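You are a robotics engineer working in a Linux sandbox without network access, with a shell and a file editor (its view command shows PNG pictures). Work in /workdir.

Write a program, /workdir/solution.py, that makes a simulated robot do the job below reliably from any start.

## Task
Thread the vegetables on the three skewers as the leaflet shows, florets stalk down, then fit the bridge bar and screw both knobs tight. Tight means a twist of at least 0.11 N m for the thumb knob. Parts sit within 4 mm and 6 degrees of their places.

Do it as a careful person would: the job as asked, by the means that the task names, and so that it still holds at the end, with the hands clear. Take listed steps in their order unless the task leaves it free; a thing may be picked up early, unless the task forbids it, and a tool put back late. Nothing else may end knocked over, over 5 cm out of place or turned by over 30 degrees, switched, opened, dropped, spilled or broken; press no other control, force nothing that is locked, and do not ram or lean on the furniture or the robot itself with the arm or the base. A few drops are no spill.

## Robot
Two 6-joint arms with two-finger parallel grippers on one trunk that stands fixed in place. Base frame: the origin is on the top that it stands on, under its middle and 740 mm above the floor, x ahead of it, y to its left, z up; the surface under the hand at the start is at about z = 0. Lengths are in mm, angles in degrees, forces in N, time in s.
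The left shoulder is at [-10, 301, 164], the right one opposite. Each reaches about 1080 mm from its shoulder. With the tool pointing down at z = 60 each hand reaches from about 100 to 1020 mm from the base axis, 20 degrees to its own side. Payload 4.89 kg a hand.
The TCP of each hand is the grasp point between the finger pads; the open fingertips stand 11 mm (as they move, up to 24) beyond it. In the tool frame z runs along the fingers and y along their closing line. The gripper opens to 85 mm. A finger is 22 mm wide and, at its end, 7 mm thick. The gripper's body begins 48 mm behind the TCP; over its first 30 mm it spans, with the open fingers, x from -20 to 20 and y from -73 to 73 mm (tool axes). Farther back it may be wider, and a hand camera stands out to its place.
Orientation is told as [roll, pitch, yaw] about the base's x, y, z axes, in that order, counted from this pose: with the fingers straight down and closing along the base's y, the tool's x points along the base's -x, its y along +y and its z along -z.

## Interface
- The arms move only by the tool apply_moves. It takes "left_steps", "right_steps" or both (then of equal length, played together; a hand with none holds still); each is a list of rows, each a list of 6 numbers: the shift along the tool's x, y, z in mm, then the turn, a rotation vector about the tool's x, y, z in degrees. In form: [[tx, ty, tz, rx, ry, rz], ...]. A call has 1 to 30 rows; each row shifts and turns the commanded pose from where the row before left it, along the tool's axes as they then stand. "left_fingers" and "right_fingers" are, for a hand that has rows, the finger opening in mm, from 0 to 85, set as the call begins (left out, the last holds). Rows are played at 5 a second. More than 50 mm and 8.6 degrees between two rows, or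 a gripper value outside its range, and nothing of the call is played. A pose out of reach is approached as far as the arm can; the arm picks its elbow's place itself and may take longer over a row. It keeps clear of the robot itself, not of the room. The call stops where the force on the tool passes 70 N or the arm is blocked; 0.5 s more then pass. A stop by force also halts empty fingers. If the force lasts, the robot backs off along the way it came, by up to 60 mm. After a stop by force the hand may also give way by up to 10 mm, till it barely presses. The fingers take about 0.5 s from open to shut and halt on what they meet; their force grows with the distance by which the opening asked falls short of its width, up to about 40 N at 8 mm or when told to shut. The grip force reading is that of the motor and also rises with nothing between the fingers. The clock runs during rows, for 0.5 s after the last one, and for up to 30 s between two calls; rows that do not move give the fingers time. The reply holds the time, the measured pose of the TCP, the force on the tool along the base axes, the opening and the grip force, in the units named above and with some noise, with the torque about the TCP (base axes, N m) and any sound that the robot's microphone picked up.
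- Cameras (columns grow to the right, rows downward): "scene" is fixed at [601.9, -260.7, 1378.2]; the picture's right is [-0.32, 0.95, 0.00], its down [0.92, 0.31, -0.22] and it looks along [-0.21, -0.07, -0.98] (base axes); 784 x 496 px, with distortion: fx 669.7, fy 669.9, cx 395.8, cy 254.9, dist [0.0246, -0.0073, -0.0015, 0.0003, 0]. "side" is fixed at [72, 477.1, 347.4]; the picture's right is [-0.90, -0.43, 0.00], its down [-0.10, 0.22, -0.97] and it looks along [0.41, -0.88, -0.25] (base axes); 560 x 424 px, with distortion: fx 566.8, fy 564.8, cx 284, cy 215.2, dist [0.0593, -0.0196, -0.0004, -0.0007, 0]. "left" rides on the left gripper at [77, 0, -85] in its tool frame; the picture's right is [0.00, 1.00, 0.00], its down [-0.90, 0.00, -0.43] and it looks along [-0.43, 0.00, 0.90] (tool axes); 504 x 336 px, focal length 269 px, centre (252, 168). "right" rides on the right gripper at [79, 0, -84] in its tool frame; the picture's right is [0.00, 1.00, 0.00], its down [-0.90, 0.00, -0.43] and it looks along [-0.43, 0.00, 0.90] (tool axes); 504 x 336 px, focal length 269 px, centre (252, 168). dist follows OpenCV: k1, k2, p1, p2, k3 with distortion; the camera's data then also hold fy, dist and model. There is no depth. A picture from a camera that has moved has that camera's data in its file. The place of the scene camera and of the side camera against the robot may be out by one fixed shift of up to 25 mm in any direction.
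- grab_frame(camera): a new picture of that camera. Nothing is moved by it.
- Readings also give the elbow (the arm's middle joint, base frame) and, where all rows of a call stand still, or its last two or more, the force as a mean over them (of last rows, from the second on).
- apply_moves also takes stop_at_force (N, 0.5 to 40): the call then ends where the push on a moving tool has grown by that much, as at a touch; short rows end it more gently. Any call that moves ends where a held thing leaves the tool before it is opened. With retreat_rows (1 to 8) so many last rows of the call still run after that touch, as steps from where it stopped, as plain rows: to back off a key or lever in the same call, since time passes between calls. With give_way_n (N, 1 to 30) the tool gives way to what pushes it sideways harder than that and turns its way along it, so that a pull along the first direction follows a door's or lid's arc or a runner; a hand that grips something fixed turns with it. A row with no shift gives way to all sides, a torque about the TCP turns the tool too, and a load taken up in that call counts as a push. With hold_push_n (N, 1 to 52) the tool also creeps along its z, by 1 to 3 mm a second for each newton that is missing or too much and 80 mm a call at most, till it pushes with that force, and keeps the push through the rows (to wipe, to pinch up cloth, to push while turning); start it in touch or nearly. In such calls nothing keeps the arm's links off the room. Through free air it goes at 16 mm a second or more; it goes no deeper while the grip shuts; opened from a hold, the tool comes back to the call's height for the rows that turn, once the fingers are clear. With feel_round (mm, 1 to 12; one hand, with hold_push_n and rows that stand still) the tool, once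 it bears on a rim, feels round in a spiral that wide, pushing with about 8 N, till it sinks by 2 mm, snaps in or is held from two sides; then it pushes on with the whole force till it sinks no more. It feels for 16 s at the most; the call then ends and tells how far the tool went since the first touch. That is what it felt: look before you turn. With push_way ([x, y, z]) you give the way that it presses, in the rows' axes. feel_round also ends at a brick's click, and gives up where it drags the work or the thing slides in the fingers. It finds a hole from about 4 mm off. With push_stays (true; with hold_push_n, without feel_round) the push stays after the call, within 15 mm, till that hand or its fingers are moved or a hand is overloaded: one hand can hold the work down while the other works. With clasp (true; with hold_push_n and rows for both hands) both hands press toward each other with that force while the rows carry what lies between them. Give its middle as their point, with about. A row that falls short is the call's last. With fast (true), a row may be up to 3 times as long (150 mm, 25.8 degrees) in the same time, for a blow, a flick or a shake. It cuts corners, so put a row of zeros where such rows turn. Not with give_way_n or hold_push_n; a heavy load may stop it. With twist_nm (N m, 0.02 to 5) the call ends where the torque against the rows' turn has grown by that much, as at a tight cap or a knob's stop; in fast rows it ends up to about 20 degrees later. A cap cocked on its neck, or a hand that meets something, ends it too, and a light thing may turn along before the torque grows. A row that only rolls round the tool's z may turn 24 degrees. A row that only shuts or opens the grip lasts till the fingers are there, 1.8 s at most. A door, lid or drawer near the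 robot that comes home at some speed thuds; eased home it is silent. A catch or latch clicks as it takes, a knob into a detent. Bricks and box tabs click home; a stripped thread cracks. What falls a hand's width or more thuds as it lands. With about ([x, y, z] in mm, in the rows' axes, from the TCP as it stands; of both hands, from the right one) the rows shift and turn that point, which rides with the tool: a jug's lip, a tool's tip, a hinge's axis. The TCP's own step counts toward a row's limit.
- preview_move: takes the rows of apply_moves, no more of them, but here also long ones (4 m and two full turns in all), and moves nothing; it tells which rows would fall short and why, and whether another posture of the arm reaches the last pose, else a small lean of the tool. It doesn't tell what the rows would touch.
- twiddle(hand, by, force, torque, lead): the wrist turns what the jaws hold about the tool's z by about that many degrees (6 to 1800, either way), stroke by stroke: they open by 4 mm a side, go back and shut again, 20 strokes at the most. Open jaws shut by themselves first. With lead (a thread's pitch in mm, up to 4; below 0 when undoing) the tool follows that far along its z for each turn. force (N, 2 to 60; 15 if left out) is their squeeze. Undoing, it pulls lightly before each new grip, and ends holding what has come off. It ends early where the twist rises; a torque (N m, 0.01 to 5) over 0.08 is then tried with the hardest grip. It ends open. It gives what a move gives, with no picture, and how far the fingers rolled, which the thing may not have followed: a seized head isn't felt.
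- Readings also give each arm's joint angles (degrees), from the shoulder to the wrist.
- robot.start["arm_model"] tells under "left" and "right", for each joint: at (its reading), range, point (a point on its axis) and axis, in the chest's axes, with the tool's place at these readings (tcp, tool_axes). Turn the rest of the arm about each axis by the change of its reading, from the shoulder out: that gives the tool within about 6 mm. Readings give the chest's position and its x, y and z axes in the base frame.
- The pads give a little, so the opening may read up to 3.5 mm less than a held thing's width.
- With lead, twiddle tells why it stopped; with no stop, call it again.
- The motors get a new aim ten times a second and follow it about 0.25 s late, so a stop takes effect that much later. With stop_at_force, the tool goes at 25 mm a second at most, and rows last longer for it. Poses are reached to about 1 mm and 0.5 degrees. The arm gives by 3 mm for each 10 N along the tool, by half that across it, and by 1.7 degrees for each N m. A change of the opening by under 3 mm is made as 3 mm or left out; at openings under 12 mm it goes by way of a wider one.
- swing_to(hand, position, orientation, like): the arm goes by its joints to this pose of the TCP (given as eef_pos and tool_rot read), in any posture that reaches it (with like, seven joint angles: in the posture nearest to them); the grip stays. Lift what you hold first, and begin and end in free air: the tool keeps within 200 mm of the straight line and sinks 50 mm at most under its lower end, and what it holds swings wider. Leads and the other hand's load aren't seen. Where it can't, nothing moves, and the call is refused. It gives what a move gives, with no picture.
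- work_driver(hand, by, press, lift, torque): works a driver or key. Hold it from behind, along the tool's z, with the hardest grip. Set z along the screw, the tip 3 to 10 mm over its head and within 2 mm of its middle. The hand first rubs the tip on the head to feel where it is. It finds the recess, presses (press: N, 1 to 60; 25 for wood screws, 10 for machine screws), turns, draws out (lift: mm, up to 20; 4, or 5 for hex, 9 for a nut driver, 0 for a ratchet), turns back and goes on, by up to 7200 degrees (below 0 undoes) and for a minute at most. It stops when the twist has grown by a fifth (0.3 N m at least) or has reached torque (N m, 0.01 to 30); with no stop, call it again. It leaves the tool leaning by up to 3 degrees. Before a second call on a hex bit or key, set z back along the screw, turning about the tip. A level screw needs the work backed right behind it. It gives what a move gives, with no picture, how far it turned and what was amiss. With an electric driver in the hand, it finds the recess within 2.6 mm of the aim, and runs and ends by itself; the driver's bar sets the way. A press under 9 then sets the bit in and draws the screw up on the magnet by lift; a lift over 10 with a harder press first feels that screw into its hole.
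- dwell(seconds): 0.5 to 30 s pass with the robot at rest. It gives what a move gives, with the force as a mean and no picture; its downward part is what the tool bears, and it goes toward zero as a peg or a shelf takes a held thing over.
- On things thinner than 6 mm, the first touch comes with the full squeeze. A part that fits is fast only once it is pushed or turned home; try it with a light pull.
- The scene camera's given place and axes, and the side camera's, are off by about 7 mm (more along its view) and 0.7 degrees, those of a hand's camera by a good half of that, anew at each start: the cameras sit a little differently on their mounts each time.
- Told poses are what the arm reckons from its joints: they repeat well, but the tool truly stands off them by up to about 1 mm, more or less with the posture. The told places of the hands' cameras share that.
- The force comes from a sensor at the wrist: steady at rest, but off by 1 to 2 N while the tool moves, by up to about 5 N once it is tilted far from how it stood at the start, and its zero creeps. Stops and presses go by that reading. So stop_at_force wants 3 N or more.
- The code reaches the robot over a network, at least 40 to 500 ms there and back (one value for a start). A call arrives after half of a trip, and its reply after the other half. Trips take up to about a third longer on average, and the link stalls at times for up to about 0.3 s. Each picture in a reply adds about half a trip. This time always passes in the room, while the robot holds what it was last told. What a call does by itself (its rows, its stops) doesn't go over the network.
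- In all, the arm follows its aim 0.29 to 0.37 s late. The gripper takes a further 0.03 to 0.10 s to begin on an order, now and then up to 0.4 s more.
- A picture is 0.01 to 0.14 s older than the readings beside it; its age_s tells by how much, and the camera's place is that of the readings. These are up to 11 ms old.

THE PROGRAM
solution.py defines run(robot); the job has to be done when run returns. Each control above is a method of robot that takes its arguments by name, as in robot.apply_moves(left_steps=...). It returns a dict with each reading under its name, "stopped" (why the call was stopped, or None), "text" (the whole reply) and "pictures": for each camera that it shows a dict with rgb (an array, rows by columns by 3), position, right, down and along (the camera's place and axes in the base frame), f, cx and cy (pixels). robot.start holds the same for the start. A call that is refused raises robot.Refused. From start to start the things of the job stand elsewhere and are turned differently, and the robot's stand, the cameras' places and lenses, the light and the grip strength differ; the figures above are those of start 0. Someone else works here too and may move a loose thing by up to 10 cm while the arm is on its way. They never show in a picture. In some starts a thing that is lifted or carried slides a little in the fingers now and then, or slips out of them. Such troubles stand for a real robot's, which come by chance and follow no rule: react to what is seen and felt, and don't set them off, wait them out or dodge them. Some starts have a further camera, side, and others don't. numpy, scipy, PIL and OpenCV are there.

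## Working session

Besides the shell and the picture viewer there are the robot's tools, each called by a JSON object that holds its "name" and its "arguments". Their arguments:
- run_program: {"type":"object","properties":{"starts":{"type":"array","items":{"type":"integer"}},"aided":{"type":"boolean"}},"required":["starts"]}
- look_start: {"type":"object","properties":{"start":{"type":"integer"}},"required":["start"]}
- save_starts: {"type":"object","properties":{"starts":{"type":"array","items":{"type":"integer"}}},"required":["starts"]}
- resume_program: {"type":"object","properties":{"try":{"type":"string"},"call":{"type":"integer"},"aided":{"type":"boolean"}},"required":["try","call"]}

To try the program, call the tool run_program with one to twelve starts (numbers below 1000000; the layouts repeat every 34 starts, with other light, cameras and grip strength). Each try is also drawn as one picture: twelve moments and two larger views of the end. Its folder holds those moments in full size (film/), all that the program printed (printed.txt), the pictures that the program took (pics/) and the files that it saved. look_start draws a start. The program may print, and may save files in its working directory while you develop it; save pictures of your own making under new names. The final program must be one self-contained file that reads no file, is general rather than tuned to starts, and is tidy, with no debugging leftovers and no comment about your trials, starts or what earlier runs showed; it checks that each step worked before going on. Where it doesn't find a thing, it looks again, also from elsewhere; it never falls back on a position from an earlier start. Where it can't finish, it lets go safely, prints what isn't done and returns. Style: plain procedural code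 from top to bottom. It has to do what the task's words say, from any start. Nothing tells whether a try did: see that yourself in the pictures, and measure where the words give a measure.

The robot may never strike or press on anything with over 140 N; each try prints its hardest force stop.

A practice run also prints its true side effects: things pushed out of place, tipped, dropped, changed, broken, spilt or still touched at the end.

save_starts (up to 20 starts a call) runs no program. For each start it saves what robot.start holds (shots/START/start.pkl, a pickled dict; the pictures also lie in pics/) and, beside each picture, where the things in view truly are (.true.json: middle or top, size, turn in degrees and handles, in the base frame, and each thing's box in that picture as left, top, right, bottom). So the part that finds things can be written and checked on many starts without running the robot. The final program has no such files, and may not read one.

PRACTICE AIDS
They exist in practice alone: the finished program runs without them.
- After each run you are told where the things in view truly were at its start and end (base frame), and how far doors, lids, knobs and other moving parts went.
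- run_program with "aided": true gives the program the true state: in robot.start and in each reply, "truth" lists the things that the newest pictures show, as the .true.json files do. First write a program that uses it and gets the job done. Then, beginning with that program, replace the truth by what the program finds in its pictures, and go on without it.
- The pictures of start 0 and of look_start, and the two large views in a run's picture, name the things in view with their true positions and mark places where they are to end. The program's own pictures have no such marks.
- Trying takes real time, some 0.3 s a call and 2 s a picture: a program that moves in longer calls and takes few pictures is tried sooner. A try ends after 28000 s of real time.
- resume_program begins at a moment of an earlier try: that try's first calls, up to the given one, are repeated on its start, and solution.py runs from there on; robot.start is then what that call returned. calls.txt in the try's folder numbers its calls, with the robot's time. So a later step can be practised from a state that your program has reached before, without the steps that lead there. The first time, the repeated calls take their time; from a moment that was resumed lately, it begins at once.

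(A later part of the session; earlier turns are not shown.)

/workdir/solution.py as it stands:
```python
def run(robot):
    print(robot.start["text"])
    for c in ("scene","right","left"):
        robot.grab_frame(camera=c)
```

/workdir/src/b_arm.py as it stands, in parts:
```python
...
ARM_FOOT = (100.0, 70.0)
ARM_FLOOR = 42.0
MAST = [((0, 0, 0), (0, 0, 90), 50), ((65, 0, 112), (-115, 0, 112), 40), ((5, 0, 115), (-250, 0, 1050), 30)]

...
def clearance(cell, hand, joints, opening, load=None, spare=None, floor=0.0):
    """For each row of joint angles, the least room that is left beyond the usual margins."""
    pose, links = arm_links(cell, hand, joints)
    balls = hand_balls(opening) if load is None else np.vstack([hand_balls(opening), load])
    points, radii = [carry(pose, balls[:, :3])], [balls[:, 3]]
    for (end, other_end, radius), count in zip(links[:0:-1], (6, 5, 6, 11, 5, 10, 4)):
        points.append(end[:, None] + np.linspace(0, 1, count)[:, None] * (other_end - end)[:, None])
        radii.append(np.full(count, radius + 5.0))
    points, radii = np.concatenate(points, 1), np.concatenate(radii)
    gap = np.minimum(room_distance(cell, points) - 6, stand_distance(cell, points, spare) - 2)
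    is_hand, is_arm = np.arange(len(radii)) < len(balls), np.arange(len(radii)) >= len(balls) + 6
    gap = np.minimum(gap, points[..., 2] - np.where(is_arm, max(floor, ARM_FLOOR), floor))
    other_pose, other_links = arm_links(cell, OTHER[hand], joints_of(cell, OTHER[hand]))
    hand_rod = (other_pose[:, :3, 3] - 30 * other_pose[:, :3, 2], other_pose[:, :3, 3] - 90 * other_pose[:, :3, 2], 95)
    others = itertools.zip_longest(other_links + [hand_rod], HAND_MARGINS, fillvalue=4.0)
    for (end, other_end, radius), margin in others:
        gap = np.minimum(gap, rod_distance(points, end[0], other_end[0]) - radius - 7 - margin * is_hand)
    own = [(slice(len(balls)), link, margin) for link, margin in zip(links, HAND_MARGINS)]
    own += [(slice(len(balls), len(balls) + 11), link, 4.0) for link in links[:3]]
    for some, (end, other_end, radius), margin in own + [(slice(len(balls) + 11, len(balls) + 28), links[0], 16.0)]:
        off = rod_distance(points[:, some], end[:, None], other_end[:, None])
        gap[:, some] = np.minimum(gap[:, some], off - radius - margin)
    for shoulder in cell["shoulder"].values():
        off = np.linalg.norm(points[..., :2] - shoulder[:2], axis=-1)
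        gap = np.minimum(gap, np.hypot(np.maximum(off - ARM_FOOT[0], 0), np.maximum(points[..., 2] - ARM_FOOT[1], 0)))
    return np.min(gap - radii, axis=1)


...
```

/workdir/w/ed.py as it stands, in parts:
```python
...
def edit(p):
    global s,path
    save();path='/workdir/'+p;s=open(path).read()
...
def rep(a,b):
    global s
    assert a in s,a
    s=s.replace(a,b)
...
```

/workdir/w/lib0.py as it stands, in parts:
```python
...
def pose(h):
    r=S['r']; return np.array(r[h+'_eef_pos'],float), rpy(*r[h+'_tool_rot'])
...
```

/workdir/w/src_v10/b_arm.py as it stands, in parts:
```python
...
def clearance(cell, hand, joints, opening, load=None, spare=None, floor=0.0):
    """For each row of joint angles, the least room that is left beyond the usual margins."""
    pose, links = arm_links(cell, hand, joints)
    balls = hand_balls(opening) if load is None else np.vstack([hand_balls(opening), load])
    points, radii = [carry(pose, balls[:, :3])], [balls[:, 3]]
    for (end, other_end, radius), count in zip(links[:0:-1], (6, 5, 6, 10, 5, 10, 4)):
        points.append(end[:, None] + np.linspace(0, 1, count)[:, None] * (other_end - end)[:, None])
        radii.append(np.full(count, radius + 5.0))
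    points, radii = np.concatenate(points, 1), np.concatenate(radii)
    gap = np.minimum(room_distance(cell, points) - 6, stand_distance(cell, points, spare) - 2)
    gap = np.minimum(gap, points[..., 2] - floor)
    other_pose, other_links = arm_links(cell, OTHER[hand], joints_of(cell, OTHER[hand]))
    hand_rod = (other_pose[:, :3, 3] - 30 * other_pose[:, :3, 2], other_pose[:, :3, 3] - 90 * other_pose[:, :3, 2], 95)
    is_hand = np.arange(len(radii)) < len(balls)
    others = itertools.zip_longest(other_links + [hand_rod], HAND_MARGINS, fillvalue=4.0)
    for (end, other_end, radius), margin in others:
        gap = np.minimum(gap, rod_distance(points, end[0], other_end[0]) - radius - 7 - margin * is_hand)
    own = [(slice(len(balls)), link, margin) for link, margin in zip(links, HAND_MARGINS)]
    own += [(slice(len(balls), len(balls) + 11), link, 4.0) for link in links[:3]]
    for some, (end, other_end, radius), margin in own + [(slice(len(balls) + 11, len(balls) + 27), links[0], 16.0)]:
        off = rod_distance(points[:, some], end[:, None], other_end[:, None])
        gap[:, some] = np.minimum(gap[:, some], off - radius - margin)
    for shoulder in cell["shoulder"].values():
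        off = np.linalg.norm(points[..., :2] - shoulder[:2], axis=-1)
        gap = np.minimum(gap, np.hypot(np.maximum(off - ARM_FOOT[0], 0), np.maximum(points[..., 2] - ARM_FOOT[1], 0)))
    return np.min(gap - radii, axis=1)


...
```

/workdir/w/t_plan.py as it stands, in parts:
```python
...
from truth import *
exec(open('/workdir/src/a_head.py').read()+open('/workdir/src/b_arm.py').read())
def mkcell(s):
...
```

{"name": "resume_program", "arguments": {"try": "052_start47", "call": 155}}

```text
start 47: the program ran to its end; ended at 275 s after 3 calls; force stops 1, the hardest at 70 N; side effects: sk knob is still touched; picture: runs/053_start47/film.png
truly, at the start (base frame, mm): roasting stand middle [368.0, -540.0, 62.0], turned -90.0 degrees; corn cob round middle [184.0, -210.0, 17.0], turned 146.0 degrees; pepper square middle [147.0, -608.0, 6.0], turned 156.0 degrees; courgette round middle [223.0, -358.0, 18.0], turned -135.0 degrees; cored floret middle [389.0, -762.0, 24.0], turned -84.0 degrees; courgette round middle [218.0, -290.0, 18.0], turned -122.0 degrees; cored floret middle [100.0, -779.0, 16.0], turned -80.0 degrees; corn cob round middle [527.0, -260.0, 11.0], turned 2.0 degrees; pepper square middle [269.0, -567.0, 6.0], turned 19.0 degrees; pepper square middle [222.0, -662.0, 6.0], turned 12.0 degrees; courgette round middle [469.0, -413.0, 10.0], turned -66.0 degrees; cored floret middle [489.0, -810.0, 24.0], turned 147.0 degrees; corn cob round middle [327.0, -379.0, 16.0], turned -176.0 degrees; bridge bar middle [468.0, -565.0, 5.0], turned -87.0 degrees; thumb knob middle [231.0, -488.0, 9.0], turned -54.0 degrees; thumb knob middle [210.0, -789.0, 9.0], turned 179.0 degrees
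truly, at the end (base frame, mm): roasting stand middle [368.0, -540.0, 62.0], turned -90.0 degrees; corn cob round middle [186.0, -211.0, 17.0], turned 145.0 degrees; pepper square middle [147.0, -608.0, 6.0], turned 156.0 degrees; courgette round middle [214.0, -362.0, 18.0], turned -139.0 degrees; cored floret middle [389.0, -762.0, 24.0], turned -84.0 degrees; courgette round middle [212.0, -294.0, 18.0], turned -127.0 degrees; cored floret middle [100.0, -779.0, 16.0], turned -80.0 degrees; corn cob round middle [527.0, -260.0, 11.0], turned 2.0 degrees; pepper square middle [269.0, -567.0, 6.0], turned 19.0 degrees; pepper square middle [222.0, -662.0, 6.0], turned 12.0 degrees; courgette round middle [469.0, -413.0, 10.0], turned -66.0 degrees; cored floret middle [489.0, -810.0, 24.0], turned 147.0 degrees; corn cob round middle [320.0, -391.0, 17.0], turned -176.0 degrees; bridge bar middle [468.0, -565.0, 5.0], turned -87.0 degrees; thumb knob middle [492.0, -188.0, 13.0], turned -41.0 degrees; thumb knob middle [306.0, -171.0, 19.0], turned -159.0 degrees
t: 273.6
left_eef_pos: [457.8, 387.2, 402.3]
left_tool_rot: [0.3, -0.1, 15.1]
left_wrist_force: [-0.3, 1.3, 0.2]
left_mean force: [-1.14, 1.52, 0.65]
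left_torque: [-0.15, -0.01, 0.02]
left_gripper_width: 85.1
left_grip_force: 0.0
left_joint angles: [-14.7, -15.0, 0.0, 94.7, 79.8, 90.3, 0.5]
left_elbow: [-43.9, 385.1, 574.9]
right_eef_pos: [309.1, -190.3, 28.3]
right_tool_rot: [-0.3, -53.4, 100.0]
right_wrist_force: [1.3, 0.0, 0.0]
right_mean force: [-5.19, -1.21, 26.85]
right_torque: [-0.03, 0.01, 0.14]
right_gripper_width: 24.8
right_grip_force: 17.8
right_joint angles: [-20.4, 1.9, 0.0, 154.9, 122.8, 46.0, -134.4]
right_elbow: [76.1, -417.9, 589.0]
right joints allow a turn about the tool's z of: [310.0, -40.0]
chest position: [0.0, 0.1, 164.0]
chest axes: [[1.0, -0.0001, 0.0], [0.0001, 1.0, -0.0005], [0.0, 0.0005, 1.0]]
head pan, tilt: [-64.6, 50.1]
stops so far: 1, the hardest at 70 N
stopped in row 17 (right hand): the force on the tool passed its limit at 70 N (the readings are from after the stop); the commanded pose is now the measured one
```

```bash
cd /workdir && cp w/final_1.py solution.py && ls runs/053_start47 runs/053_start47/pics runs/053_start47/film | head -40
```

```text
runs/053_start47:
calls.txt
film
film.png
pics
printed.txt
solution.py

runs/053_start47/film:
00_0s.png
01_20s.png
02_42s.png
03_63s.png
04_82s.png
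05_101s.png
06_112s.png
07_140s.png
08_170s.png
09_201s.png
10_239s.png
11_275s.png

runs/053_start47/pics:
187_scene.json
187_scene.png
188_right.json
188_right.png
189_left.json
189_left.png
```

View /workdir/runs/053_start47/film.png

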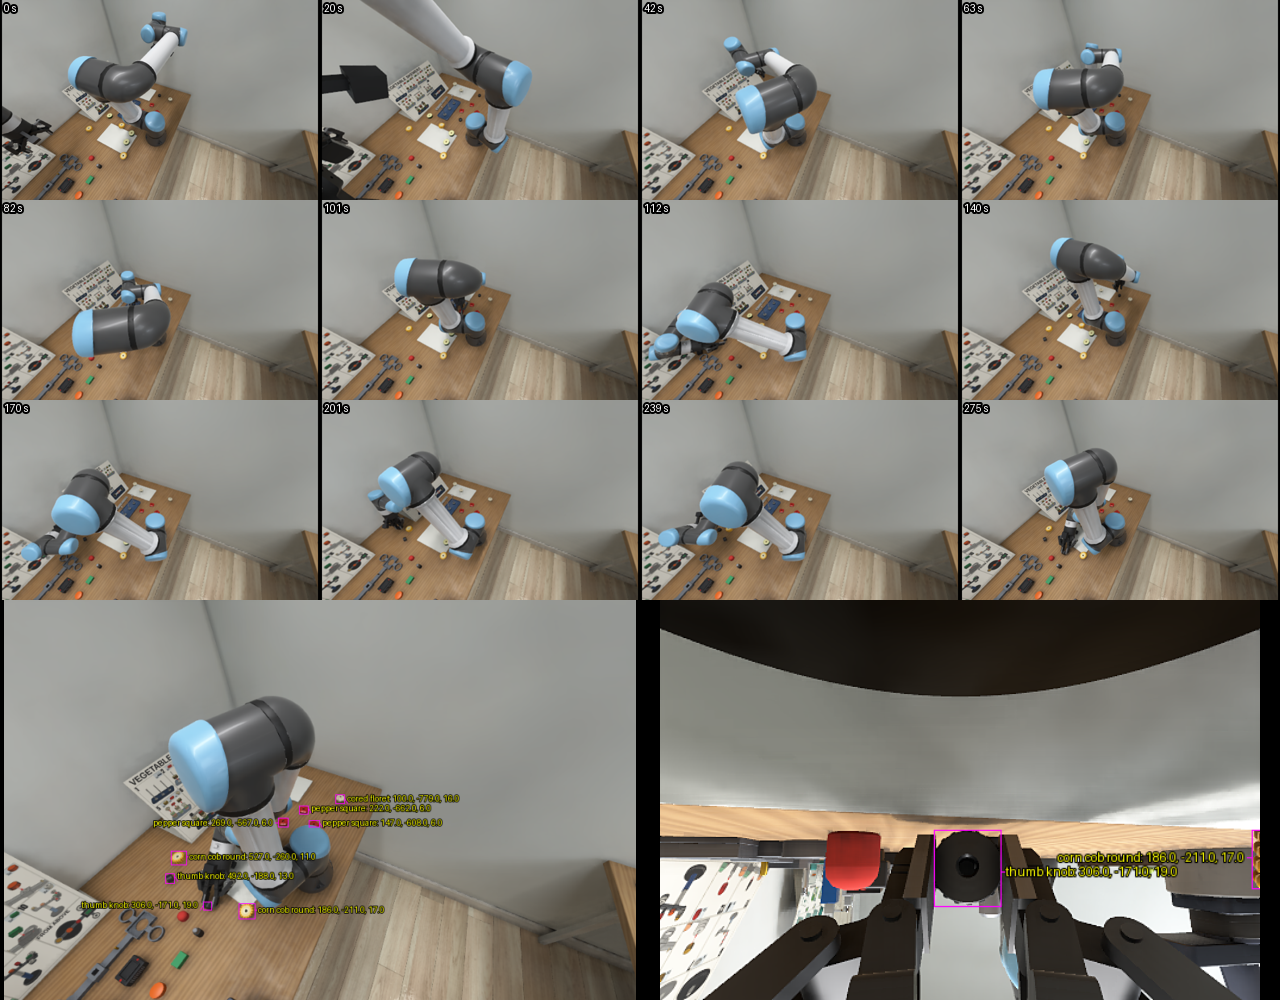

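```bash
cd /workdir/w && cat > e1.py <<'EOF'
from ed import *
edit('src/b_arm.py')
rep('''ARM_FLOOR = 42.0
''','')
rep('''    is_hand, is_arm = np.arange(len(radii)) < len(balls), np.arange(len(radii)) >= len(balls) + 6
    gap = np.minimum(gap, points[..., 2] - np.where(is_arm, max(floor, ARM_FLOOR), floor))
''','''    from_tcp = np.linalg.norm(points - pose[:, None, :3, 3], axis=-1)
    gap = np.minimum(gap, points[..., 2] - np.maximum(floor, np.interp(from_tcp, (60, 200), (-15, 42))))
''')
rep('''    others = itertools.zip_longest(''','''    is_hand = np.arange(len(radii)) < len(balls)
    others = itertools.zip_longest(''')
rep('''    """For each row of joint angles, the least room that is left beyond the usual margins."""
''','''    """For each row of joint angles, the least room that is left beyond the usual margins. Only the fingers may
    come down to a low floor: the camera stays above the boards, and the arm above whatever lies on them."""
''')
EOF
python3 e1.py; (time python3 t_plan2.py $(seq 0 16) > /tmp/p_new_a.txt & python3 t_plan2.py $(seq 17 33) > /tmp/p_new_b.txt; wait); diff <(cat /tmp/p_old_a.txt /tmp/p_old_b.txt | sed 's/ [0-9.]*s / /') <(cat /tmp/p_new_a.txt /tmp/p_new_b.txt | sed 's/ [0-9.]*s / /') | cut -c1-300
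```

```text
3,4c3,4
< 2 [ 359 -118] [('floret', [532, -428], 0, 2.4, 4.5), ('pepper', [464, -480], 0, 5.1, 11.0)]
< 3 [ 345 -155] [('courgette', [103, 1], 0, 8.7, 8.7), ('floret', [249, -436], 56, 6.9, 21.5), ('floret', [400, -482], 0, 2.4, 5.0)]
---
> 2 [ 359 -118] [('floret', [532, -428], 0, 2.4, 4.5), ('pepper', [464, -480], 0, 5.1, 15.0)]
> 3 [ 345 -155] [('courgette', [103, 1], 0, 8.7, 8.7), ('floret', [249, -436], 56, 6.9, 21.8), ('floret', [400, -482], 0, 2.4, 5.0)]
7c7
< 6 [ 382 -125] [('pepper', [462, -491], 0, 5.1, 9.1), ('floret', [466, -279], 56, 4.2, 4.2), ('floret', [261, -470], 56, 3.3, 2.8), ('knob', [360, -481], 0, 11.2, 13.8)]
---
> 6 [ 382 -125] [('pepper', [462, -491], 0, 5.1, 9.5), ('floret', [466, -279], 56, 4.2, 4.2), ('floret', [261, -470], 56, 3.3, 5.3), ('knob', [360, -481], 0, 11.2, 13.8)]
11c11
< 10 [ 385 -553] [('courgette', [124, -262], 0, 3.9, 3.9), ('floret', [186, -495], 0, 3.6, 2.8), ('corn', [257, -451], 0, 3.9, 2.1), ('pepper', [655, -773], 0, None, None), ('pepper', [291, -882], 0, None, 2.1), ('knob', [202, -608], 0, 16.2, 5.9)]
---
> 10 [ 385 -553] [('courgette', [124, -262], 0, 3.9, 3.9), ('floret', [186, -495], 0, 3.6, 2.9), ('corn', [257, -451], 0, 3.9, 2.1), ('pepper', [655, -773], 0, None, None), ('pepper', [291, -882], 0, None, 2.1), ('knob', [202, -608], 0, None, 6.2)]
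16c16
< 15 [ 331 -119] [('pepper', [161, -344], 0, 2.7, 5.9), ('floret', [605, -474], 0, 11.9, 7.6)]
---
> 15 [ 331 -119] [('pepper', [161, -344], 0, 2.7, 5.9), ('floret', [605, -474], 0, 11.9, None)]
28c28
< 27 [ 373 -154] [('pepper', [535, -411], 0, 5.9, 9.0), ('floret', [278, -497], 0, 2.4, 6.6)]
---
> 27 [ 373 -154] [('pepper', [535, -411], 0, 5.9, 9.0), ('floret', [278, -497], 0, 2.4, 6.9)]
real	5m36.427s
user	5m3.771s
sys	0m29.107s
```

```bash
cd /workdir && for s in 4 52; do echo "#### $s"; grep -E "FAILED|NOT THERE|refused|EXTRA|put_down \[|drag|TRUE|take (left|right)|hardest" runs/052_start$s/log.txt | cut -c1-130; done; cat src/f_find.py
```

```text
#### 4
  74   54    TRUE knob ([194.0, -223.0, 9.0], 0) found tilt 0
  94   70   take left ok [-5.4 -0.  21.4] askew 138.7 w 26.3 24.1N F [1.4, 1.0, -0.2]
 114   90   put_down [ 242.8 -137.    92.7]
 144  111    TRUE knob ([237.0, -114.0, 13.0], 86) found tilt 88
 162  124   take left ok [-6.2  0.  18.1] askew 47.8 w 26.0 24.1N F [0.5, -1.8, -0.4]
 176  138   put_down [ 225.5 -128.    94.5]
 186  145    measure_stand [0.62, 0.62]FAILED v29
 197  154    TRUE knob ([236.0, -116.0, 9.0], 180) found tilt 180
 217  171   take left ok [ 4.3  0.  21.3] askew -137.6 w 26.0 23.9N F [0.8, 0.2, -0.6]
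 232  187   put_down [ 242.9 -135.7   94.1]
 284  222    TRUE knob ([146.0, -32.0, 9.0], 0) found tilt 0
 306  237   take right ok [ 0.1 -0.  18.7] askew 0.1 w 26.0 24.5N F [0.1, 0.0, -0.1]
 317  247   put_down [217.6  12.4  97.1]
#### 52
  91   66    TRUE knob ([265.0, -158.0, 9.0], 0) found tilt 0
 110   81   take left ok [ 5.1  0.  21.7] askew -136.4 w 26.5 29.3N F [0.2, -1.3, -1.6]
 124   95   put_down [339.8 114.1  92.5]
 141  108    TRUE knob ([489.0, -342.0, 9.0], 0) found tilt 0
 160  123   take left ok [ 5.1 -0.  21.3] askew -138.3 w 26.5 28.7N F [0.1, -1.0, -1.4]
 175  138   put_down [261.4 112.6  92.6]
 197  155    TRUE knob ([317.0, 117.0, 13.0], 86) found tilt 79
 216  170   take left ok [-5.9  0.  18.3] askew 54.4 w 26.9 29.3N F [0.3, -1.3, -1.2]
 230  184   put_down [322.8 132.6  95. ]
 249  198    TRUE knob ([314.0, 110.0, 9.0], 180) found tilt 180
 290  227    TRUE knob ([314.0, 110.0, 9.0], 180) found tilt 180
 312  244   take right ok [-5.6 -0.  21.7] askew 123.6 w 26.1 28.8N F [2.0, -1.1, -0.4]
 328  261   put_down [340.5 113.7  93.2]
 356  280    TRUE knob ([318.0, 112.0, 13.0], 86) found tilt 88
 374  293   take right ok [-4.1  0.  18.2] askew 56.4 w 26.5 28.9N F [-1.4, 1.3, -1.2]
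 387  303   put_down [336.5 114.1  92.5]
 406  318    TRUE knob ([320.0, 115.0, 9.0], 0) found tilt 0
 423  330   take right ok [ 0.2 -0.  18.9] askew -0.0 w 26.9 29.5N F [0.3, 0.2, -0.3]
 433  339   put_down [320.  113.7  97.3]
# ---------------------------------------------------------------- finding things on the table

MAP_STEP = 3.0
MAP_X, MAP_Y = np.arange(-40.0, 790.0, MAP_STEP), np.arange(-1080.0, 520.0, MAP_STEP)
MAP = np.stack(np.broadcast_arrays(MAP_X[:, None], MAP_Y, 0.0), -1)
LEAFLET_LIMIT = 495.0
WORK_AREA = 400.0


def map_cells(points):
    cells = np.round((points[..., :2] - MAP[0, 0, :2]) / MAP_STEP).astype(int)
    return tuple(np.moveaxis(np.clip(cells, 0, np.array(MAP.shape[:2]) - 1), -1, 0))


def seen_as(views, points, material):
    """For each point, whether some view shows this material right behind it."""
    shares = [sample(view["maps"][material] * view["free"], project(view, points)) for view in views]
    return np.max(shares, axis=0) > 0.6


def measure_room(cell):
    """Takes the walls to stand where the wood ends, and leaflets where the far strip of the table is hidden."""
    wood = ndimage.binary_opening(seen_as(cell["survey"], MAP, "wood"), np.ones((3, 3)))
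    rows, columns = MAP_Y[wood[MAP_X > 60].sum(0) > 12], MAP_X[wood.sum(1) > 12]
    cell["side_wall"] = min(cell["arm_extent"], rows.min(initial=0.0) - 6)
    cell["far_wall"] = max(LEAFLET_LIMIT + 200, columns.max(initial=0.0) + 6)
    hidden = ndimage.label((wood[(MAP_X > 630) & (MAP_X < 680)].sum(0) < 3) & (MAP_Y > cell["side_wall"]))[0]
    fronts = np.max(wood * np.where(MAP_X < 630, MAP_X, 0)[:, None], axis=0)
    cell["leaflets"] = [(max(LEAFLET_LIMIT, np.percentile(fronts[strip][8:-8], 85) - 2),
                         MAP_Y[strip][0] - 3, MAP_Y[strip][-1] + 3)
                        for strip, in ndimage.find_objects(hidden) if len(MAP_Y[strip]) > 30]


def clear_of_furniture(cell, view):
    """The pixels that neither the robot, a leaflet nor a threaded part hides."""
    mask = view["free"].copy()
    for front, low, high in cell["leaflets"]:
        blot_out(mask, view, [(front + back, y, z) for y in np.linspace(low, high, 12)
                              for back, z in ((0, 0), (45, 90), (90, 180), (135, 265), (230, 0))])
    for shoulder in cell["shoulder"].values():
        blot_out(mask, view, rings((79, 0), (79, 22)) + shoulder * [1, 1, 0])
    for index, stack in enumerate(cell["stacks"]):
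        if stack:
            column = rings((23, COLLAR_TOP), (23, stack_top(cell, index)))
            blot_out(mask, view, column + skewer_foot(cell["stand"], index))
    if cell["bar_on"]:
        blot_out(mask, view, carry(cell["stand"], rings((3, 100), (3, 132), half=(82, 12))))
    return mask


def top_view(cell, views, z=15.0):
    """The views laid out as one map from above: each material's share, and how well each spot was seen."""
    points, total, maps = MAP + z * UP, np.zeros(MAP.shape[:2]), {}
    for view in views:
        sight = view["eye"][:3, 3] - points
        steep, pixels = unit(sight)[..., 2], project(view, points)
        in_front = sight @ view["eye"][:3, 2] < -30
        weight = sample(clear_of_furniture(cell, view), pixels) * ramp(steep, 0.55, 1.0) ** 2 * in_front
        total += weight
        for name in ("wood", "white", "glare", "tray", "metal", "corn", "courgette", "pepper", "floret", "knob"):
            maps[name] = maps.get(name, 0) + weight * sample(view["maps"][name], pixels)
    on_table = (MAP[..., 1] > cell["side_wall"] + 8) & (MAP[..., 0] < cell["far_wall"] - 8) & (total > 0.01)
    shares = {name: (share * on_table / (total + 1e-6)).astype(np.float32) for name, share in maps.items()}
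    return dict(shares, seen=total)


def mean_round(image, outer, inner=0.0):
    steps = np.arange(-20, 21) * MAP_STEP
    off = np.hypot(steps[:, None], steps)
    ring = (off <= outer) & (off >= inner)
    return cv2.filter2D(image, -1, ring / ring.sum())


def round_spot(image, radius, surround=1.0):
    """For each cell, how well a disc of this radius stands out from its surround."""
    return mean_round(image, radius - 2) - surround * mean_round(image, radius + 14, radius + 8)


def peaks(score, least, apart):
    """The map's cells with the highest scores, best first."""
    cells = np.argwhere((score == ndimage.maximum_filter(score, 5)) & (score > least))
    kept = []
    for spot in sorted(map(tuple, cells), key=lambda spot: -score[spot])[:200]:
        if all(np.linalg.norm(MAP[spot] - MAP[other]) > apart for other in kept):
            kept.append(spot)
    return kept


def best_box(image, inner, outer):
    """For each cell, how well a box of these half sizes stands out from its surround, and its best heading."""
    steps = np.arange(-42, 43) * MAP_STEP
    headings, scores = np.arange(-180, 0, 5), []
    for angle in np.radians(headings):
        x = abs(steps[:, None] * np.cos(angle) + steps * np.sin(angle))
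        y = abs(steps * np.cos(angle) - steps[:, None] * np.sin(angle))
        box = (x < inner[0]) & (y < inner[1])
        surround = (x < outer[0]) & (y < outer[1]) & ((x > inner[0] + 6) | (y > inner[1] + 6))
        scores.append(cv2.filter2D(image, -1, box / box.sum() - surround / surround.sum()))
    return np.max(scores, axis=0), headings[np.argmax(scores, axis=0)]


def candidates(chart, kind):
    """Rough poses of what looks like this kind in the map, with their scores, best first."""
    if kind == "stand":
        score, angle = best_box(chart["tray"], (100, 46), (116, 62))
    elif kind == "bar":
        score, angle = best_box(chart["metal"], (79, 8), (92, 22))
    else:
        radius, angle = WIDTH[kind] / 2, np.zeros(MAP.shape[:2])
        if kind in ("courgette", "floret"):
            score = (round_spot(chart[kind] - chart["glare"], radius)
                     + np.maximum(round_spot(chart["glare"], radius, 3.0), 0))
        else:
            score = round_spot(chart[kind], radius)
        if kind == "corn":
            score *= 1.4
        elif kind != "pepper":
            score -= 2 * mean_round(chart["corn"], 22)
    z, least = HEIGHT.get(kind, 0.0) / 2, {"bar": 0.45, "knob": 0.36}.get(kind, 0.25)
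    return [(make_pose(MAP[spot] + z * UP, turn(angle[spot] * UP)), score[spot]) for spot in peaks(score, least, 30)]


def doubt(cell, pose, score):
    """How unlikely a find is to be a part of this job: by its looks, and by how far it lies from the stand."""
    return distance(pose, cell["stand"]) + 4 * max(abs(pose[1, 3] - cell["stand"][1, 3]) - WORK_AREA, 0) - 1000 * score


def still_there(part, found, in_sight):
    """Whether a noted part is neither gone nor outdone by a much plainer find at its place."""
    scores = [score for pose, score in found if distance(part["pose"], pose) < 25]
    if not scores:
        return not in_sight[map_cells(part["pose"][:3, 3])]
    return part["sure"] or max(scores) < part["score"] + 0.15


def note_parts(cell, chart, kinds):
    """Brings the list of loose parts up to date with what the map shows."""
    in_sight = ndimage.minimum_filter(chart["seen"], 17) > 0.15
    for kind in kinds:
        found = [(pose, score) for pose, score in candidates(chart, kind)
                 if min(cell["far_wall"] - pose[0, 3], pose[1, 3] - cell["side_wall"]) > 16]
        found = sorted(found, key=lambda find: doubt(cell, *find))[:6]
        cell["parts"] = [part for part in cell["parts"] if part["kind"] != kind or still_there(part, found, in_sight)]
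        for pose, score in found:
            if all(part["kind"] != kind or distance(part["pose"], pose) >= 25 for part in cell["parts"]):
                cell["parts"].append({"kind": kind, "pose": pose, "score": score, "sure": False, "hands failed": []})


def fit_stand(rough, views):
    pose, scores = fit_shape("stand", rough, views, [20, 20, 0.01, 0.01, 0.01, 10], (20, 12, 6, 3, 3))
    return pose, scores["all"]


def measure_stand(cell, views):
    """Finds the stand by its tray's outline, where it was or else anywhere in the views. Returns whether it did."""
    views = [dict(view, free=clear_of_furniture(cell, view)) for view in views]
    fits = [fit_stand(cell["stand"], views)]
    if fits[0][1] < 0.88:
        fits += [fit_stand(rough, views) for rough, _ in candidates(top_view(cell, views), "stand")[:1]]
    pose, score = max(fits, key=lambda fit: fit[1])
    if score > 0.7:
        cell["stand"] = make_pose(pose[:3, 3] * [1, 1, 0], turn((heading(pose) % 180 - 180) * UP))
    return score > 0.7


def lying_ways(kind):
    """The turns in which a part of this kind may lie, the usual ones first."""
    spins = (0, 30, 60) if kind == "pepper" else (0,)
    yield [turn(spin * UP) for spin in spins]
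    leans = {"floret": (25, 56, 90, 125), "bar": (25, 50)}.get(kind, (25, 55, 90))
    yield ([turn(way * UP) @ turn([lean, 0, 0]) @ turn(spin * UP)
            for lean in leans for way in range(0, 360, 180 if kind == "bar" else 45) for spin in spins[:2]]
           + [turn([180, 0, 0])] * (kind == "floret"))


def measure_part(kind, rough, views):
    """A loose part's pose from close views, with its score."""
    best, best_score, slack, reaches = rough, 0.0, [15, 15, 8, 15, 15, 25], (14, 10, 6, 4, 3)
    for ways in lying_ways(kind):
        for way in ways:
            pose, scores = fit_shape(kind, make_pose(rough[:3, 3], rough[:3, :3] @ way), views, slack, reaches)
            score = (2 * scores["all"] + scores.get("hole", scores["all"])) / 3
            if score > best_score:
                best, best_score = pose, score
        if best_score > (0.8 if kind == "knob" else 0.68):
            break
    if kind == "bar" and best_score < 0.68:
        pose, scores = fit_shape("bar on edge", shifted(rough, 6 * UP), views, slack, (20,) + reaches)
        if scores["all"] > best_score:
            return pose @ make_pose([0, 0, 0], turn([90, 0, 0])), scores["all"]
    return settle(kind, best, views), best_score


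def facing(pose, view):
    """How squarely the view meets a part's top; below 0 where it meets the underside."""
    return unit(view["eye"][:3, 3] - pose[:3, 3]) @ pose[:3, 2]


def shows_hole(pose, view):
    """Whether the face that a knob turns to the view has a dark middle."""
    z = np.sign(facing(pose, view)) * HEIGHT["knob"] / 2
    middle, rim = sample(view["tone"][..., 1], project(view, carry(pose, rings((1.5, z), (7.5, z))))).reshape(2, -1)
    return np.percentile(middle, 25) < 0.75 * np.median(rim)


def settle(kind, pose, views):
    """Refines a loose part's pose; one that lies nearly flat on the table or a board is taken to do so exactly."""
    if kind not in ("floret", "knob") and pose[2, 2] < 0:
        pose = pose @ TURNED_OVER
    pose, scores = fit_shape(kind, pose, views, [5, 5, 5, 8, 8, 8], (4, 3, 3))
    foot = pose[2, 3] - HEIGHT[kind] / 2
    level = min((0.0, BOARD_TOP), key=lambda z: abs(z - foot))
    if tilt(pose) < (20 if kind == "bar" else 14) and abs(level - foot) < 4:
        flat = make_pose(pose[:3, 3] + (level - foot) * UP, turn(heading(pose) * UP))
        flat, flat_scores = fit_shape(kind, flat, views, [5, 5, 0.05, 0.05, 0.05, 8], (4, 3, 3))
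        rise = np.hypot(pose[2, 0] * (BAR_LENGTH if kind == "bar" else WIDTH[kind]), pose[2, 1] * WIDTH[kind])
        if flat_scores["all"] > scores["all"] - (0.2 if rise < 5.5 else 0.05):
            return flat
    return pose
```

```bash
cd /workdir && for s in 0 47 4 22 52; do echo "#### $s"; sed -n '/DROPPED/,$p' runs/049_start$s/log.txt | grep -E "===|DROPPED|NOT THERE|drag [lr]|take (left|right)|STOP \['take|measure_part (corn|courg|floret|pepper).*err" | grep -v "stops so far" | awk '/measure_part/{k=$4; if(!(k==kind)) next} /===/{kind=$4} {print}' | cut -c1-165 | tail -32; done
```

```text
#### 0
 630  532   DROPPED [-21.2 -23.3 -10. ]
 695  588    STOP ['take'] [ 336.  -383.1   41.8] w 58.1 0.0N F [0.8, -0.2, 1.7] stopped in row 4 (left hand): the force on the tool changed by as much as was asked;
 699  593   take left FAILED [ 339.6 -382.9   18.2] tilt 8.9 yaw 27.7 w 58.1 0.1N F [-0.3, -0.5, -0.7]
 769  663    drag right to [ 260.1 -378.8   17.5]
 769  663   take right FAILED [ 260.1 -378.8   17.5] tilt 9.3 yaw -153.1 w 0.0 32.4N F [1.3, 0.6, -1.0]
 825  716    drag left to [ 269.2 -381.1   14. ]
 825  716   take left FAILED [ 269.2 -381.1   14. ] tilt 0.0 yaw 28.1 w 0.0 32.2N F [-1.4, -0.5, 0.3]
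 866  758    drag left to [ 262.  -383.6   14. ]
 866  758   take left FAILED [ 262.  -383.6   14. ] tilt 0.0 yaw 30.8 w 0.0 32.2N F [-1.2, 0.3, 0.2]
 910  793    STOP ['take'] [ 302.4 -383.1   43.3] w 49.2 0.0N F [0.9, -0.6, 1.2] stopped in row 13 (left hand): the force on the tool changed by as much as was asked
 914  798   take left FAILED [ 306.6 -382.7   14. ] tilt 0.0 yaw -69.7 w 49.2 0.0N F [0.2, 0.7, 0.2]
 965  847    drag right to [ 261.6 -379.4   14. ]
 965  847   take right FAILED [ 261.6 -379.4   14. ] tilt 0.0 yaw 25.7 w 0.0 32.2N F [1.2, 0.3, -1.0]
1015  894    drag left to [ 251.4 -380.6   14. ]
1015  894   take left FAILED [ 251.4 -380.6   14. ] tilt 0.0 yaw 28.4 w 0.0 31.9N F [-1.7, 0.1, 0.4]
1142  995    drag left to [ 251.3 -379.2   14. ]
1142  995   take left FAILED [ 251.3 -379.2   14. ] tilt 0.0 yaw 26.5 w 0.0 32.0N F [-1.7, -0.4, 0.2]
#### 47
 667  560   take right ok [-1.4 -0.  21.7] askew -9.7 w 34.4 10.3N F [0.0, -0.4, -0.7]
 691  584  === floret on 1
 701  593    measure_part floret [ 388.7 -763.3   24. ] tilt 0.0 yaw 5.2 score 0.77 v[101, 102] err [-0.3 -1.3 -0. ] true tilt 0 yaw -84.0
 716  605   take right ok [-0.4  0.  15.1] askew 0.5 w 38.9 9.7N F [-0.1, -0.7, 0.0]
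 724  614   DROPPED [ 19.6  28.3 -10. ]
 750  634    measure_part floret [ 392.6 -510.1   23.8] tilt 52.4 yaw 19.2 score 0.72 v[110, 111] err [ 0.6 -1.1 -1.2] true tilt 56 yaw 100.0
 764  648    STOP ['take'] [ 405.2 -516.2   44.1] w 54.8 1.9N F [2.1, 0.4, -0.2] stopped in row 3 (right hand): the force on the tool changed by as much as was asked
 768  653   take right FAILED [ 392.6 -510.    24.2] tilt 52.4 yaw 20.2 w 54.0 0.2N F [0.2, -0.3, -0.6]
 782  665    measure_part floret [ 392.5 -509.6   24.3] tilt 53.0 yaw 43.9 score 0.71 v[115, 116] err [ 0.5 -1.6 -0.7] true tilt 56 yaw 100.0
 805  687    drag right to [ 435.7 -522.    24.3]
 805  687   take right FAILED [ 435.7 -522.    24.3] tilt 53.0 yaw 43.9 w 0.0 18.6N F [-2.0, 0.2, 0.0]
 821  703    measure_part floret [ 392.8 -509.4   23.2] tilt 55.1 yaw 36.4 score 0.59 v[119, 120] err [ 0.8 -1.4 -1.8] true tilt 56 yaw 100.0
 835  714    STOP ['take'] [ 406.7 -520.4   42.6] w 53.3 0.5N F [0.8, -0.2, 0.5] stopped in row 3 (right hand): the force on the tool changed by as much as was asked
 839  720   take right FAILED [ 392.7 -509.5   23.6] tilt 53.5 yaw 37.2 w 52.9 0.0N F [0.0, -0.6, -1.1]
 855  734    measure_part floret [ 392.5 -509.6   23.5] tilt 53.4 yaw 18.6 score 0.67 v[124, 125] err [-0.5 -1.6 -1.5] true tilt 56 yaw 100.0
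 877  757    drag right to [ 436.6 -518.5   23.5]
 877  757   take right FAILED [ 436.6 -518.5   23.5] tilt 53.4 yaw 18.6 w 0.0 18.9N F [-1.9, 0.0, -0.7]
 896  772    measure_part floret [ 393.  -509.9   24.2] tilt 53.0 yaw 37.9 score 0.71 v[128, 129] err [ 0.  -1.9 -0.8] true tilt 56 yaw 101.0
 913  788    STOP ['take'] [ 406.2 -517.    42.5] w 53.6 1.2N F [1.9, 0.7, 1.7] stopped in row 4 (right hand): the force on the tool changed by as much as was asked;
 916  794   take right FAILED [ 393.1 -509.8   24.4] tilt 52.7 yaw 36.9 w 53.3 0.2N F [0.4, 0.2, -0.4]
 932  807    measure_part floret [ 392.5 -509.6   23.5] tilt 54.3 yaw 31.7 score 0.67 v[133, 134] err [ 0.5 -1.6 -1.5] true tilt 56 yaw 101.0
 955  830    drag right to [ 437.5 -508.3   23.5]
 955  830   take right FAILED [ 437.5 -508.3   23.5] tilt 54.3 yaw 31.7 w 0.0 17.8N F [-2.5, -0.2, -0.1]
 973  848    measure_part floret [ 392.8 -509.7   24. ] tilt 53.4 yaw 41.5 score 0.69 v[137, 138] err [ 0.8 -1.7 -1. ] true tilt 56 yaw 101.0
 989  861    STOP ['take'] [ 404.9 -515.9   43.3] w 54.8 0.5N F [1.1, 0.0, -0.1] stopped in row 3 (right hand): the force on the tool changed by as much as was asked
 992  866   take right FAILED [ 392.9 -509.9   24.2] tilt 52.8 yaw 44.2 w 54.4 0.1N F [0.0, -0.2, -0.6]
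1009  879    measure_part floret [ 392.3 -509.5   24.1] tilt 55.5 yaw 38.7 score 0.67 v[142, 143] err [ 0.3 -1.5 -0.9] true tilt 56 yaw 101.0
1030  900    drag right to [ 436.8 -502.7   24.1]
1030  900   take right FAILED [ 436.8 -502.7   24.1] tilt 55.5 yaw 38.7 w 0.0 14.3N F [-2.6, 0.2, -0.4]
1120  967    measure_part floret [ 392.3 -509.8   23.6] tilt 53.2 yaw 23.5 score 0.60 v[164, 165] err [ 0.3 -1.8 -1.4] true tilt 56 yaw 101.0
1133  977    STOP ['take'] [ 404.8 -509.3   48.7] w 53.6 0.1N F [0.3, 0.3, -1.3] stopped in row 13 (right hand): the force on the tool changed by as much as was aske
1136  983   take right FAILED [ 392.5 -509.9   23.6] tilt 53.4 yaw 22.1 w 54.0 0.0N F [-1.0, -0.3, -0.5]
#### 4
1781 1607   examine NOT THERE [316.5 -96.7  24.2]
1804 1626    measure_part floret [ 318.  -142.1   26.2] tilt 42.0 yaw 110.9 score 0.67 v[215, 216] err [0.  0.9 0.2] true tilt 42 yaw 49.0
1824 1653   take left ok [-6.4  0.  24.9] askew -14.3 w 38.4 10.1N F [-1.3, -3.3, -0.8]
1863 1683    measure_part floret [ 372.1 -408.8   24. ] tilt 0.0 yaw 25.2 score 0.76 v[221, 222] err [1.1 0.2 0. ] true tilt 0 yaw -78.0
1885 1699   take left ok [ 0.1 -0.  14.1] askew -0.0 w 36.7 11.6N F [0.4, -1.9, -1.3]
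1912 1736  === floret on 0
1922 1744    measure_part floret [227.9 201.3  16. ] tilt 0.0 yaw -24.3 score 0.79 v[228, 229] err [-0.1  0.3  0. ] true tilt 0 yaw -34.0
1944 1760   take left ok [-0.1 -0.  15.2] askew -0.2 w 37.5 11.3N F [0.4, -1.4, -1.2]
1951 1767   DROPPED [ 25.5  -8.1 -10. ]
1978 1787    measure_part floret [416.9  -8.8  16. ] tilt 0.0 yaw -52.6 score 0.73 v[237, 238] err [-0.1 -0.8  0. ] true tilt 0 yaw -120.0
1998 1800   take left ok [ 0.5 -0.  15.3] askew 0.3 w 38.9 10.7N F [0.0, -1.3, -1.3]
2026 1831  === pepper on 1
2036 1839    measure_part pepper [351.1 288.8  -4.6] tilt 77.1 yaw 162.3 score 0.30 v[244, 245] err [101.1 351.8 -48.6] true tilt 0 yaw 25.0
2036 1839   examine NOT THERE [359. 285.   6.]
2058 1855    measure_part pepper [433.8 -91.1  16.8] tilt 89.4 yaw 103.9 score 0.83 v[248, 249] err [-0.2 -0.1 -1.2] true tilt 90 yaw -77.0
2085 1875   take left ok [ 2.7  0.  19.5] askew -70.4 w 34.4 14.1N F [-0.3, -2.5, -1.7]
2118 1903    measure_part pepper [232.3 198.7   6. ] tilt 0.0 yaw 47.5 score 0.85 v[254, 255] err [ 0.3 -0.3 -0. ] true tilt 0 yaw 137.0
2140 1920   take left ok [ 0.6  0.  20.2] askew -0.2 w 34.4 12.1N F [0.6, -2.2, -1.5]
2150 1929   DROPPED [ -6.7 -23.6 -10. ]
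2205 1968   take left ok [ 1.1  0.  19.7] askew 9.1 w 34.4 14.0N F [0.8, -2.1, -1.4]
2229 1997  === corn on 2
2240 2006    measure_part corn [414.6 118.2  19. ] tilt 0.0 yaw 16.5 score 0.85 v[270, 271] err [ 0.6  0.2 -0. ] true tilt 0 yaw 103.0
2261 2022   take left ok [ 1. -0. 14.] askew -0.4 w 41.2 11.6N F [0.3, -2.2, -2.1]
2270 2031   DROPPED [ -0.4  24.8 -10. ]
2299 2051    measure_part corn [ 262.5 -165.1   26. ] tilt 19.4 yaw 134.6 score 0.66 v[279, 280] err [ 0.5 -0.1 -0. ] true tilt 159 yaw -107.0
2310 2064    STOP ['take'] [ 261.8 -165.8  106.3] w 57.1 0.0N F [0.6, -1.7, -0.8] stopped in row 3 (left hand): the force on the tool changed by as much as was asked
2314 2082   take left FAILED [ 262.5 -165.    26. ] tilt 19.4 yaw 132.1 w 57.1 0.1N F [0.6, -2.1, -1.1]
2335 2098    measure_part corn [ 261.8 -165.5   26.4] tilt 20.0 yaw -7.5 score 0.70 v[284, 285] err [-0.2 -0.5  0.4] true tilt 159 yaw -107.0
2359 2136    drag left to [ 217.2 -159.6   26.4]
2359 2136   take left FAILED [ 217.2 -159.6   26.4] tilt 20.0 yaw -7.5 w 0.0 20.1N F [0.8, -1.5, -1.3]
2387 2154    measure_part corn [ 229.  -160.7   20.5] tilt 41.2 yaw -79.6 score 0.83 v[288, 289] err [-0.   0.3 -1.5] true tilt 138 yaw -97.0
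2415 2196   take right ok [-1.1 -0.  16.9] askew -50.4 w 41.2 10.1N F [0.6, 0.8, -2.4]
#### 22
 582  506   take left FAILED [ 228.  -223.1   14. ] tilt 0.0 yaw 50.8 w 51.1 0.1N F [-0.1, 0.6, -0.2]
 627  541   take right ok [ 0.9  0.  21.6] askew 9.8 w 34.0 15.4N F [-0.6, -0.3, -0.4]
 652  567  === floret on 1
 662  576    measure_part floret [ 388.3 -372.8   24. ] tilt 0.0 yaw 33.3 score 0.72 v[96, 97] err [ 0.3  1.2 -0. ] true tilt 0 yaw 122.0
 677  587   take right ok [-1.3 -0.  14.8] askew -10.1 w 37.6 11.2N F [-2.0, 0.2, -0.4]
 686  596   DROPPED [ 13.5 -24.6 -10. ]
 712  616    measure_part floret [ 202.4 -287.5   16. ] tilt 0.0 yaw 0.1 score 0.75 v[105, 106] err [ 0.4  1.5 -0. ] true tilt 0 yaw -61.0
 728  628   take right ok [-1.7 -0.  15.8] askew -10.2 w 38.4 11.6N F [-1.1, 0.0, -0.7]
 752  656  === courgette on 2
 761  663    measure_part courgette [ 474.4 -233.5   10. ] tilt 0.0 yaw 4.8 score 0.84 v[112, 113] err [-0.6  1.5 -0. ] true tilt 0 yaw -106.0
 775  674   take right ok [-0.   0.  15.5] askew -0.0 w 38.0 11.3N F [-0.9, -0.4, -0.6]
 783  683   DROPPED [-14.6  23.2 -10. ]
 801  698    measure_part courgette [339.6  83.5  18. ] tilt 0.0 yaw 8.5 score 0.80 v[119, 120] err [ 0.6  1.5 -0. ] true tilt 0 yaw 5.0
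 816  710   take right ok [ 0.2  0.  15.8] askew 0.2 w 38.4 10.6N F [-1.1, -0.5, -0.4]
 873  776  === courgette on 0
 882  783    measure_part courgette [ 340.4 -242.3   27.2] tilt 3.1 yaw 53.4 score 0.67 v[126, 127] err [ 0.4  0.7 -0.8] true tilt 180 yaw -146.0
 906  804   take right ok [ 0.5  0.  15.1] askew -2.2 w 38.0 11.3N F [-0.9, 0.1, -0.8]
 918  817   DROPPED [ 10.4 -20.9 -10. ]
 940  834   examine NOT THERE [ 398. -138.   10.]
 959  848    measure_part courgette [ 341.7 -168.4   13.9] tilt 69.7 yaw -131.7 score 0.32 v[139, 140] err [-33.3 -16.4 -12.1] true tilt 0 yaw -160.0
 959  849   examine NOT THERE [ 335. -168.   10.]
1027  897    measure_part courgette [ 338.1 -167.    11.9] tilt 79.0 yaw -167.2 score 0.36 v[155, 156] err [-36.9 -15.  -14.1] true tilt 0 yaw -160.0
1027  897   examine NOT THERE [ 344. -174.   10.]
1048  914    measure_part courgette [ 374.6 -126.8   21.8] tilt 79.5 yaw -48.2 score 0.25 v[159, 160] err [-0.4 25.2 -4.2] true tilt 0 yaw -160.0
1048  914   examine NOT THERE [ 368. -123.   10.]
1114  963    measure_part courgette [ 336.8 -171.4   15.5] tilt 25.7 yaw 115.3 score 0.37 v[174, 175] err [-38.2 -19.4 -10.5] true tilt 0 yaw -160.0
1114  964   examine NOT THERE [ 344. -174.   10.]
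1144  985    measure_part courgette [ 381.8 -141.3   -2.2] tilt 44.1 yaw -54.3 score 0.35 v[178, 179] err [  6.8  10.7 -28.2] true tilt 0 yaw -160.0
1144  985   examine NOT THERE [ 398. -138.   10.]
1169 1002   examine NOT THERE [ 368. -123.   10.]
1226 1045   examine NOT THERE [ 377. -114.   10.]
1245 1062   examine NOT THERE [ 377. -114.   10.]
#### 52
 699  585   DROPPED [ 14.  -24.3 -10. ]
 743  623    STOP ['take'] [ 342.1 -208.4   42.6] w 52.3 0.6N F [-0.6, -0.1, 1.6] stopped in row 13 (right hand): the force on the tool changed by as much as was ask
 747  628   take right FAILED [ 346.4 -207.8   15.9] tilt 9.4 yaw -53.5 w 52.3 0.0N F [0.0, 0.4, 0.1]
 805  681    drag left to [ 267.2 -215.4   12.5]
 805  681   take left FAILED [ 267.2 -215.4   12.5] tilt 18.5 yaw 124.9 w 0.0 20.5N F [-0.7, 0.0, -0.8]
 857  733    drag left to [ 264.2 -212.1   12.9]
 857  733   take left FAILED [ 264.2 -212.1   12.9] tilt 14.9 yaw 120.7 w 0.0 20.7N F [-0.1, -0.8, -1.8]
 909  785    drag left to [ 263.  -205.1   12.7]
 909  785   take left FAILED [ 263.  -205.1   12.7] tilt 13.3 yaw -155.1 w 0.0 21.9N F [-0.4, -1.1, -1.5]
 960  840    drag left to [ 261.  -204.    12.6]
 960  840   take left FAILED [ 261.  -204.    12.6] tilt 12.7 yaw 114.5 w 0.0 23.3N F [0.3, -0.9, -2.0]
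1012  890    drag right to [ 231.  -202.6   14. ]
1012  890   take right FAILED [ 231.  -202.6   14. ] tilt 0.0 yaw -151.8 w 0.0 21.5N F [-1.1, 2.6, -0.4]
1058  937    drag right to [ 226.8 -200.8   14. ]
1058  937   take right FAILED [ 226.8 -200.8   14. ] tilt 0.0 yaw -153.2 w 0.0 24.3N F [-0.7, 3.1, -1.2]
1084  955   examine NOT THERE [ 226.8 -200.8   14. ]
1199 1047    drag left to [ 211.8 -221.5   12.6]
1199 1047   take left FAILED [ 211.8 -221.5   12.6] tilt 19.7 yaw -156.5 w 0.0 21.4N F [-0.9, 0.7, -1.8]
```

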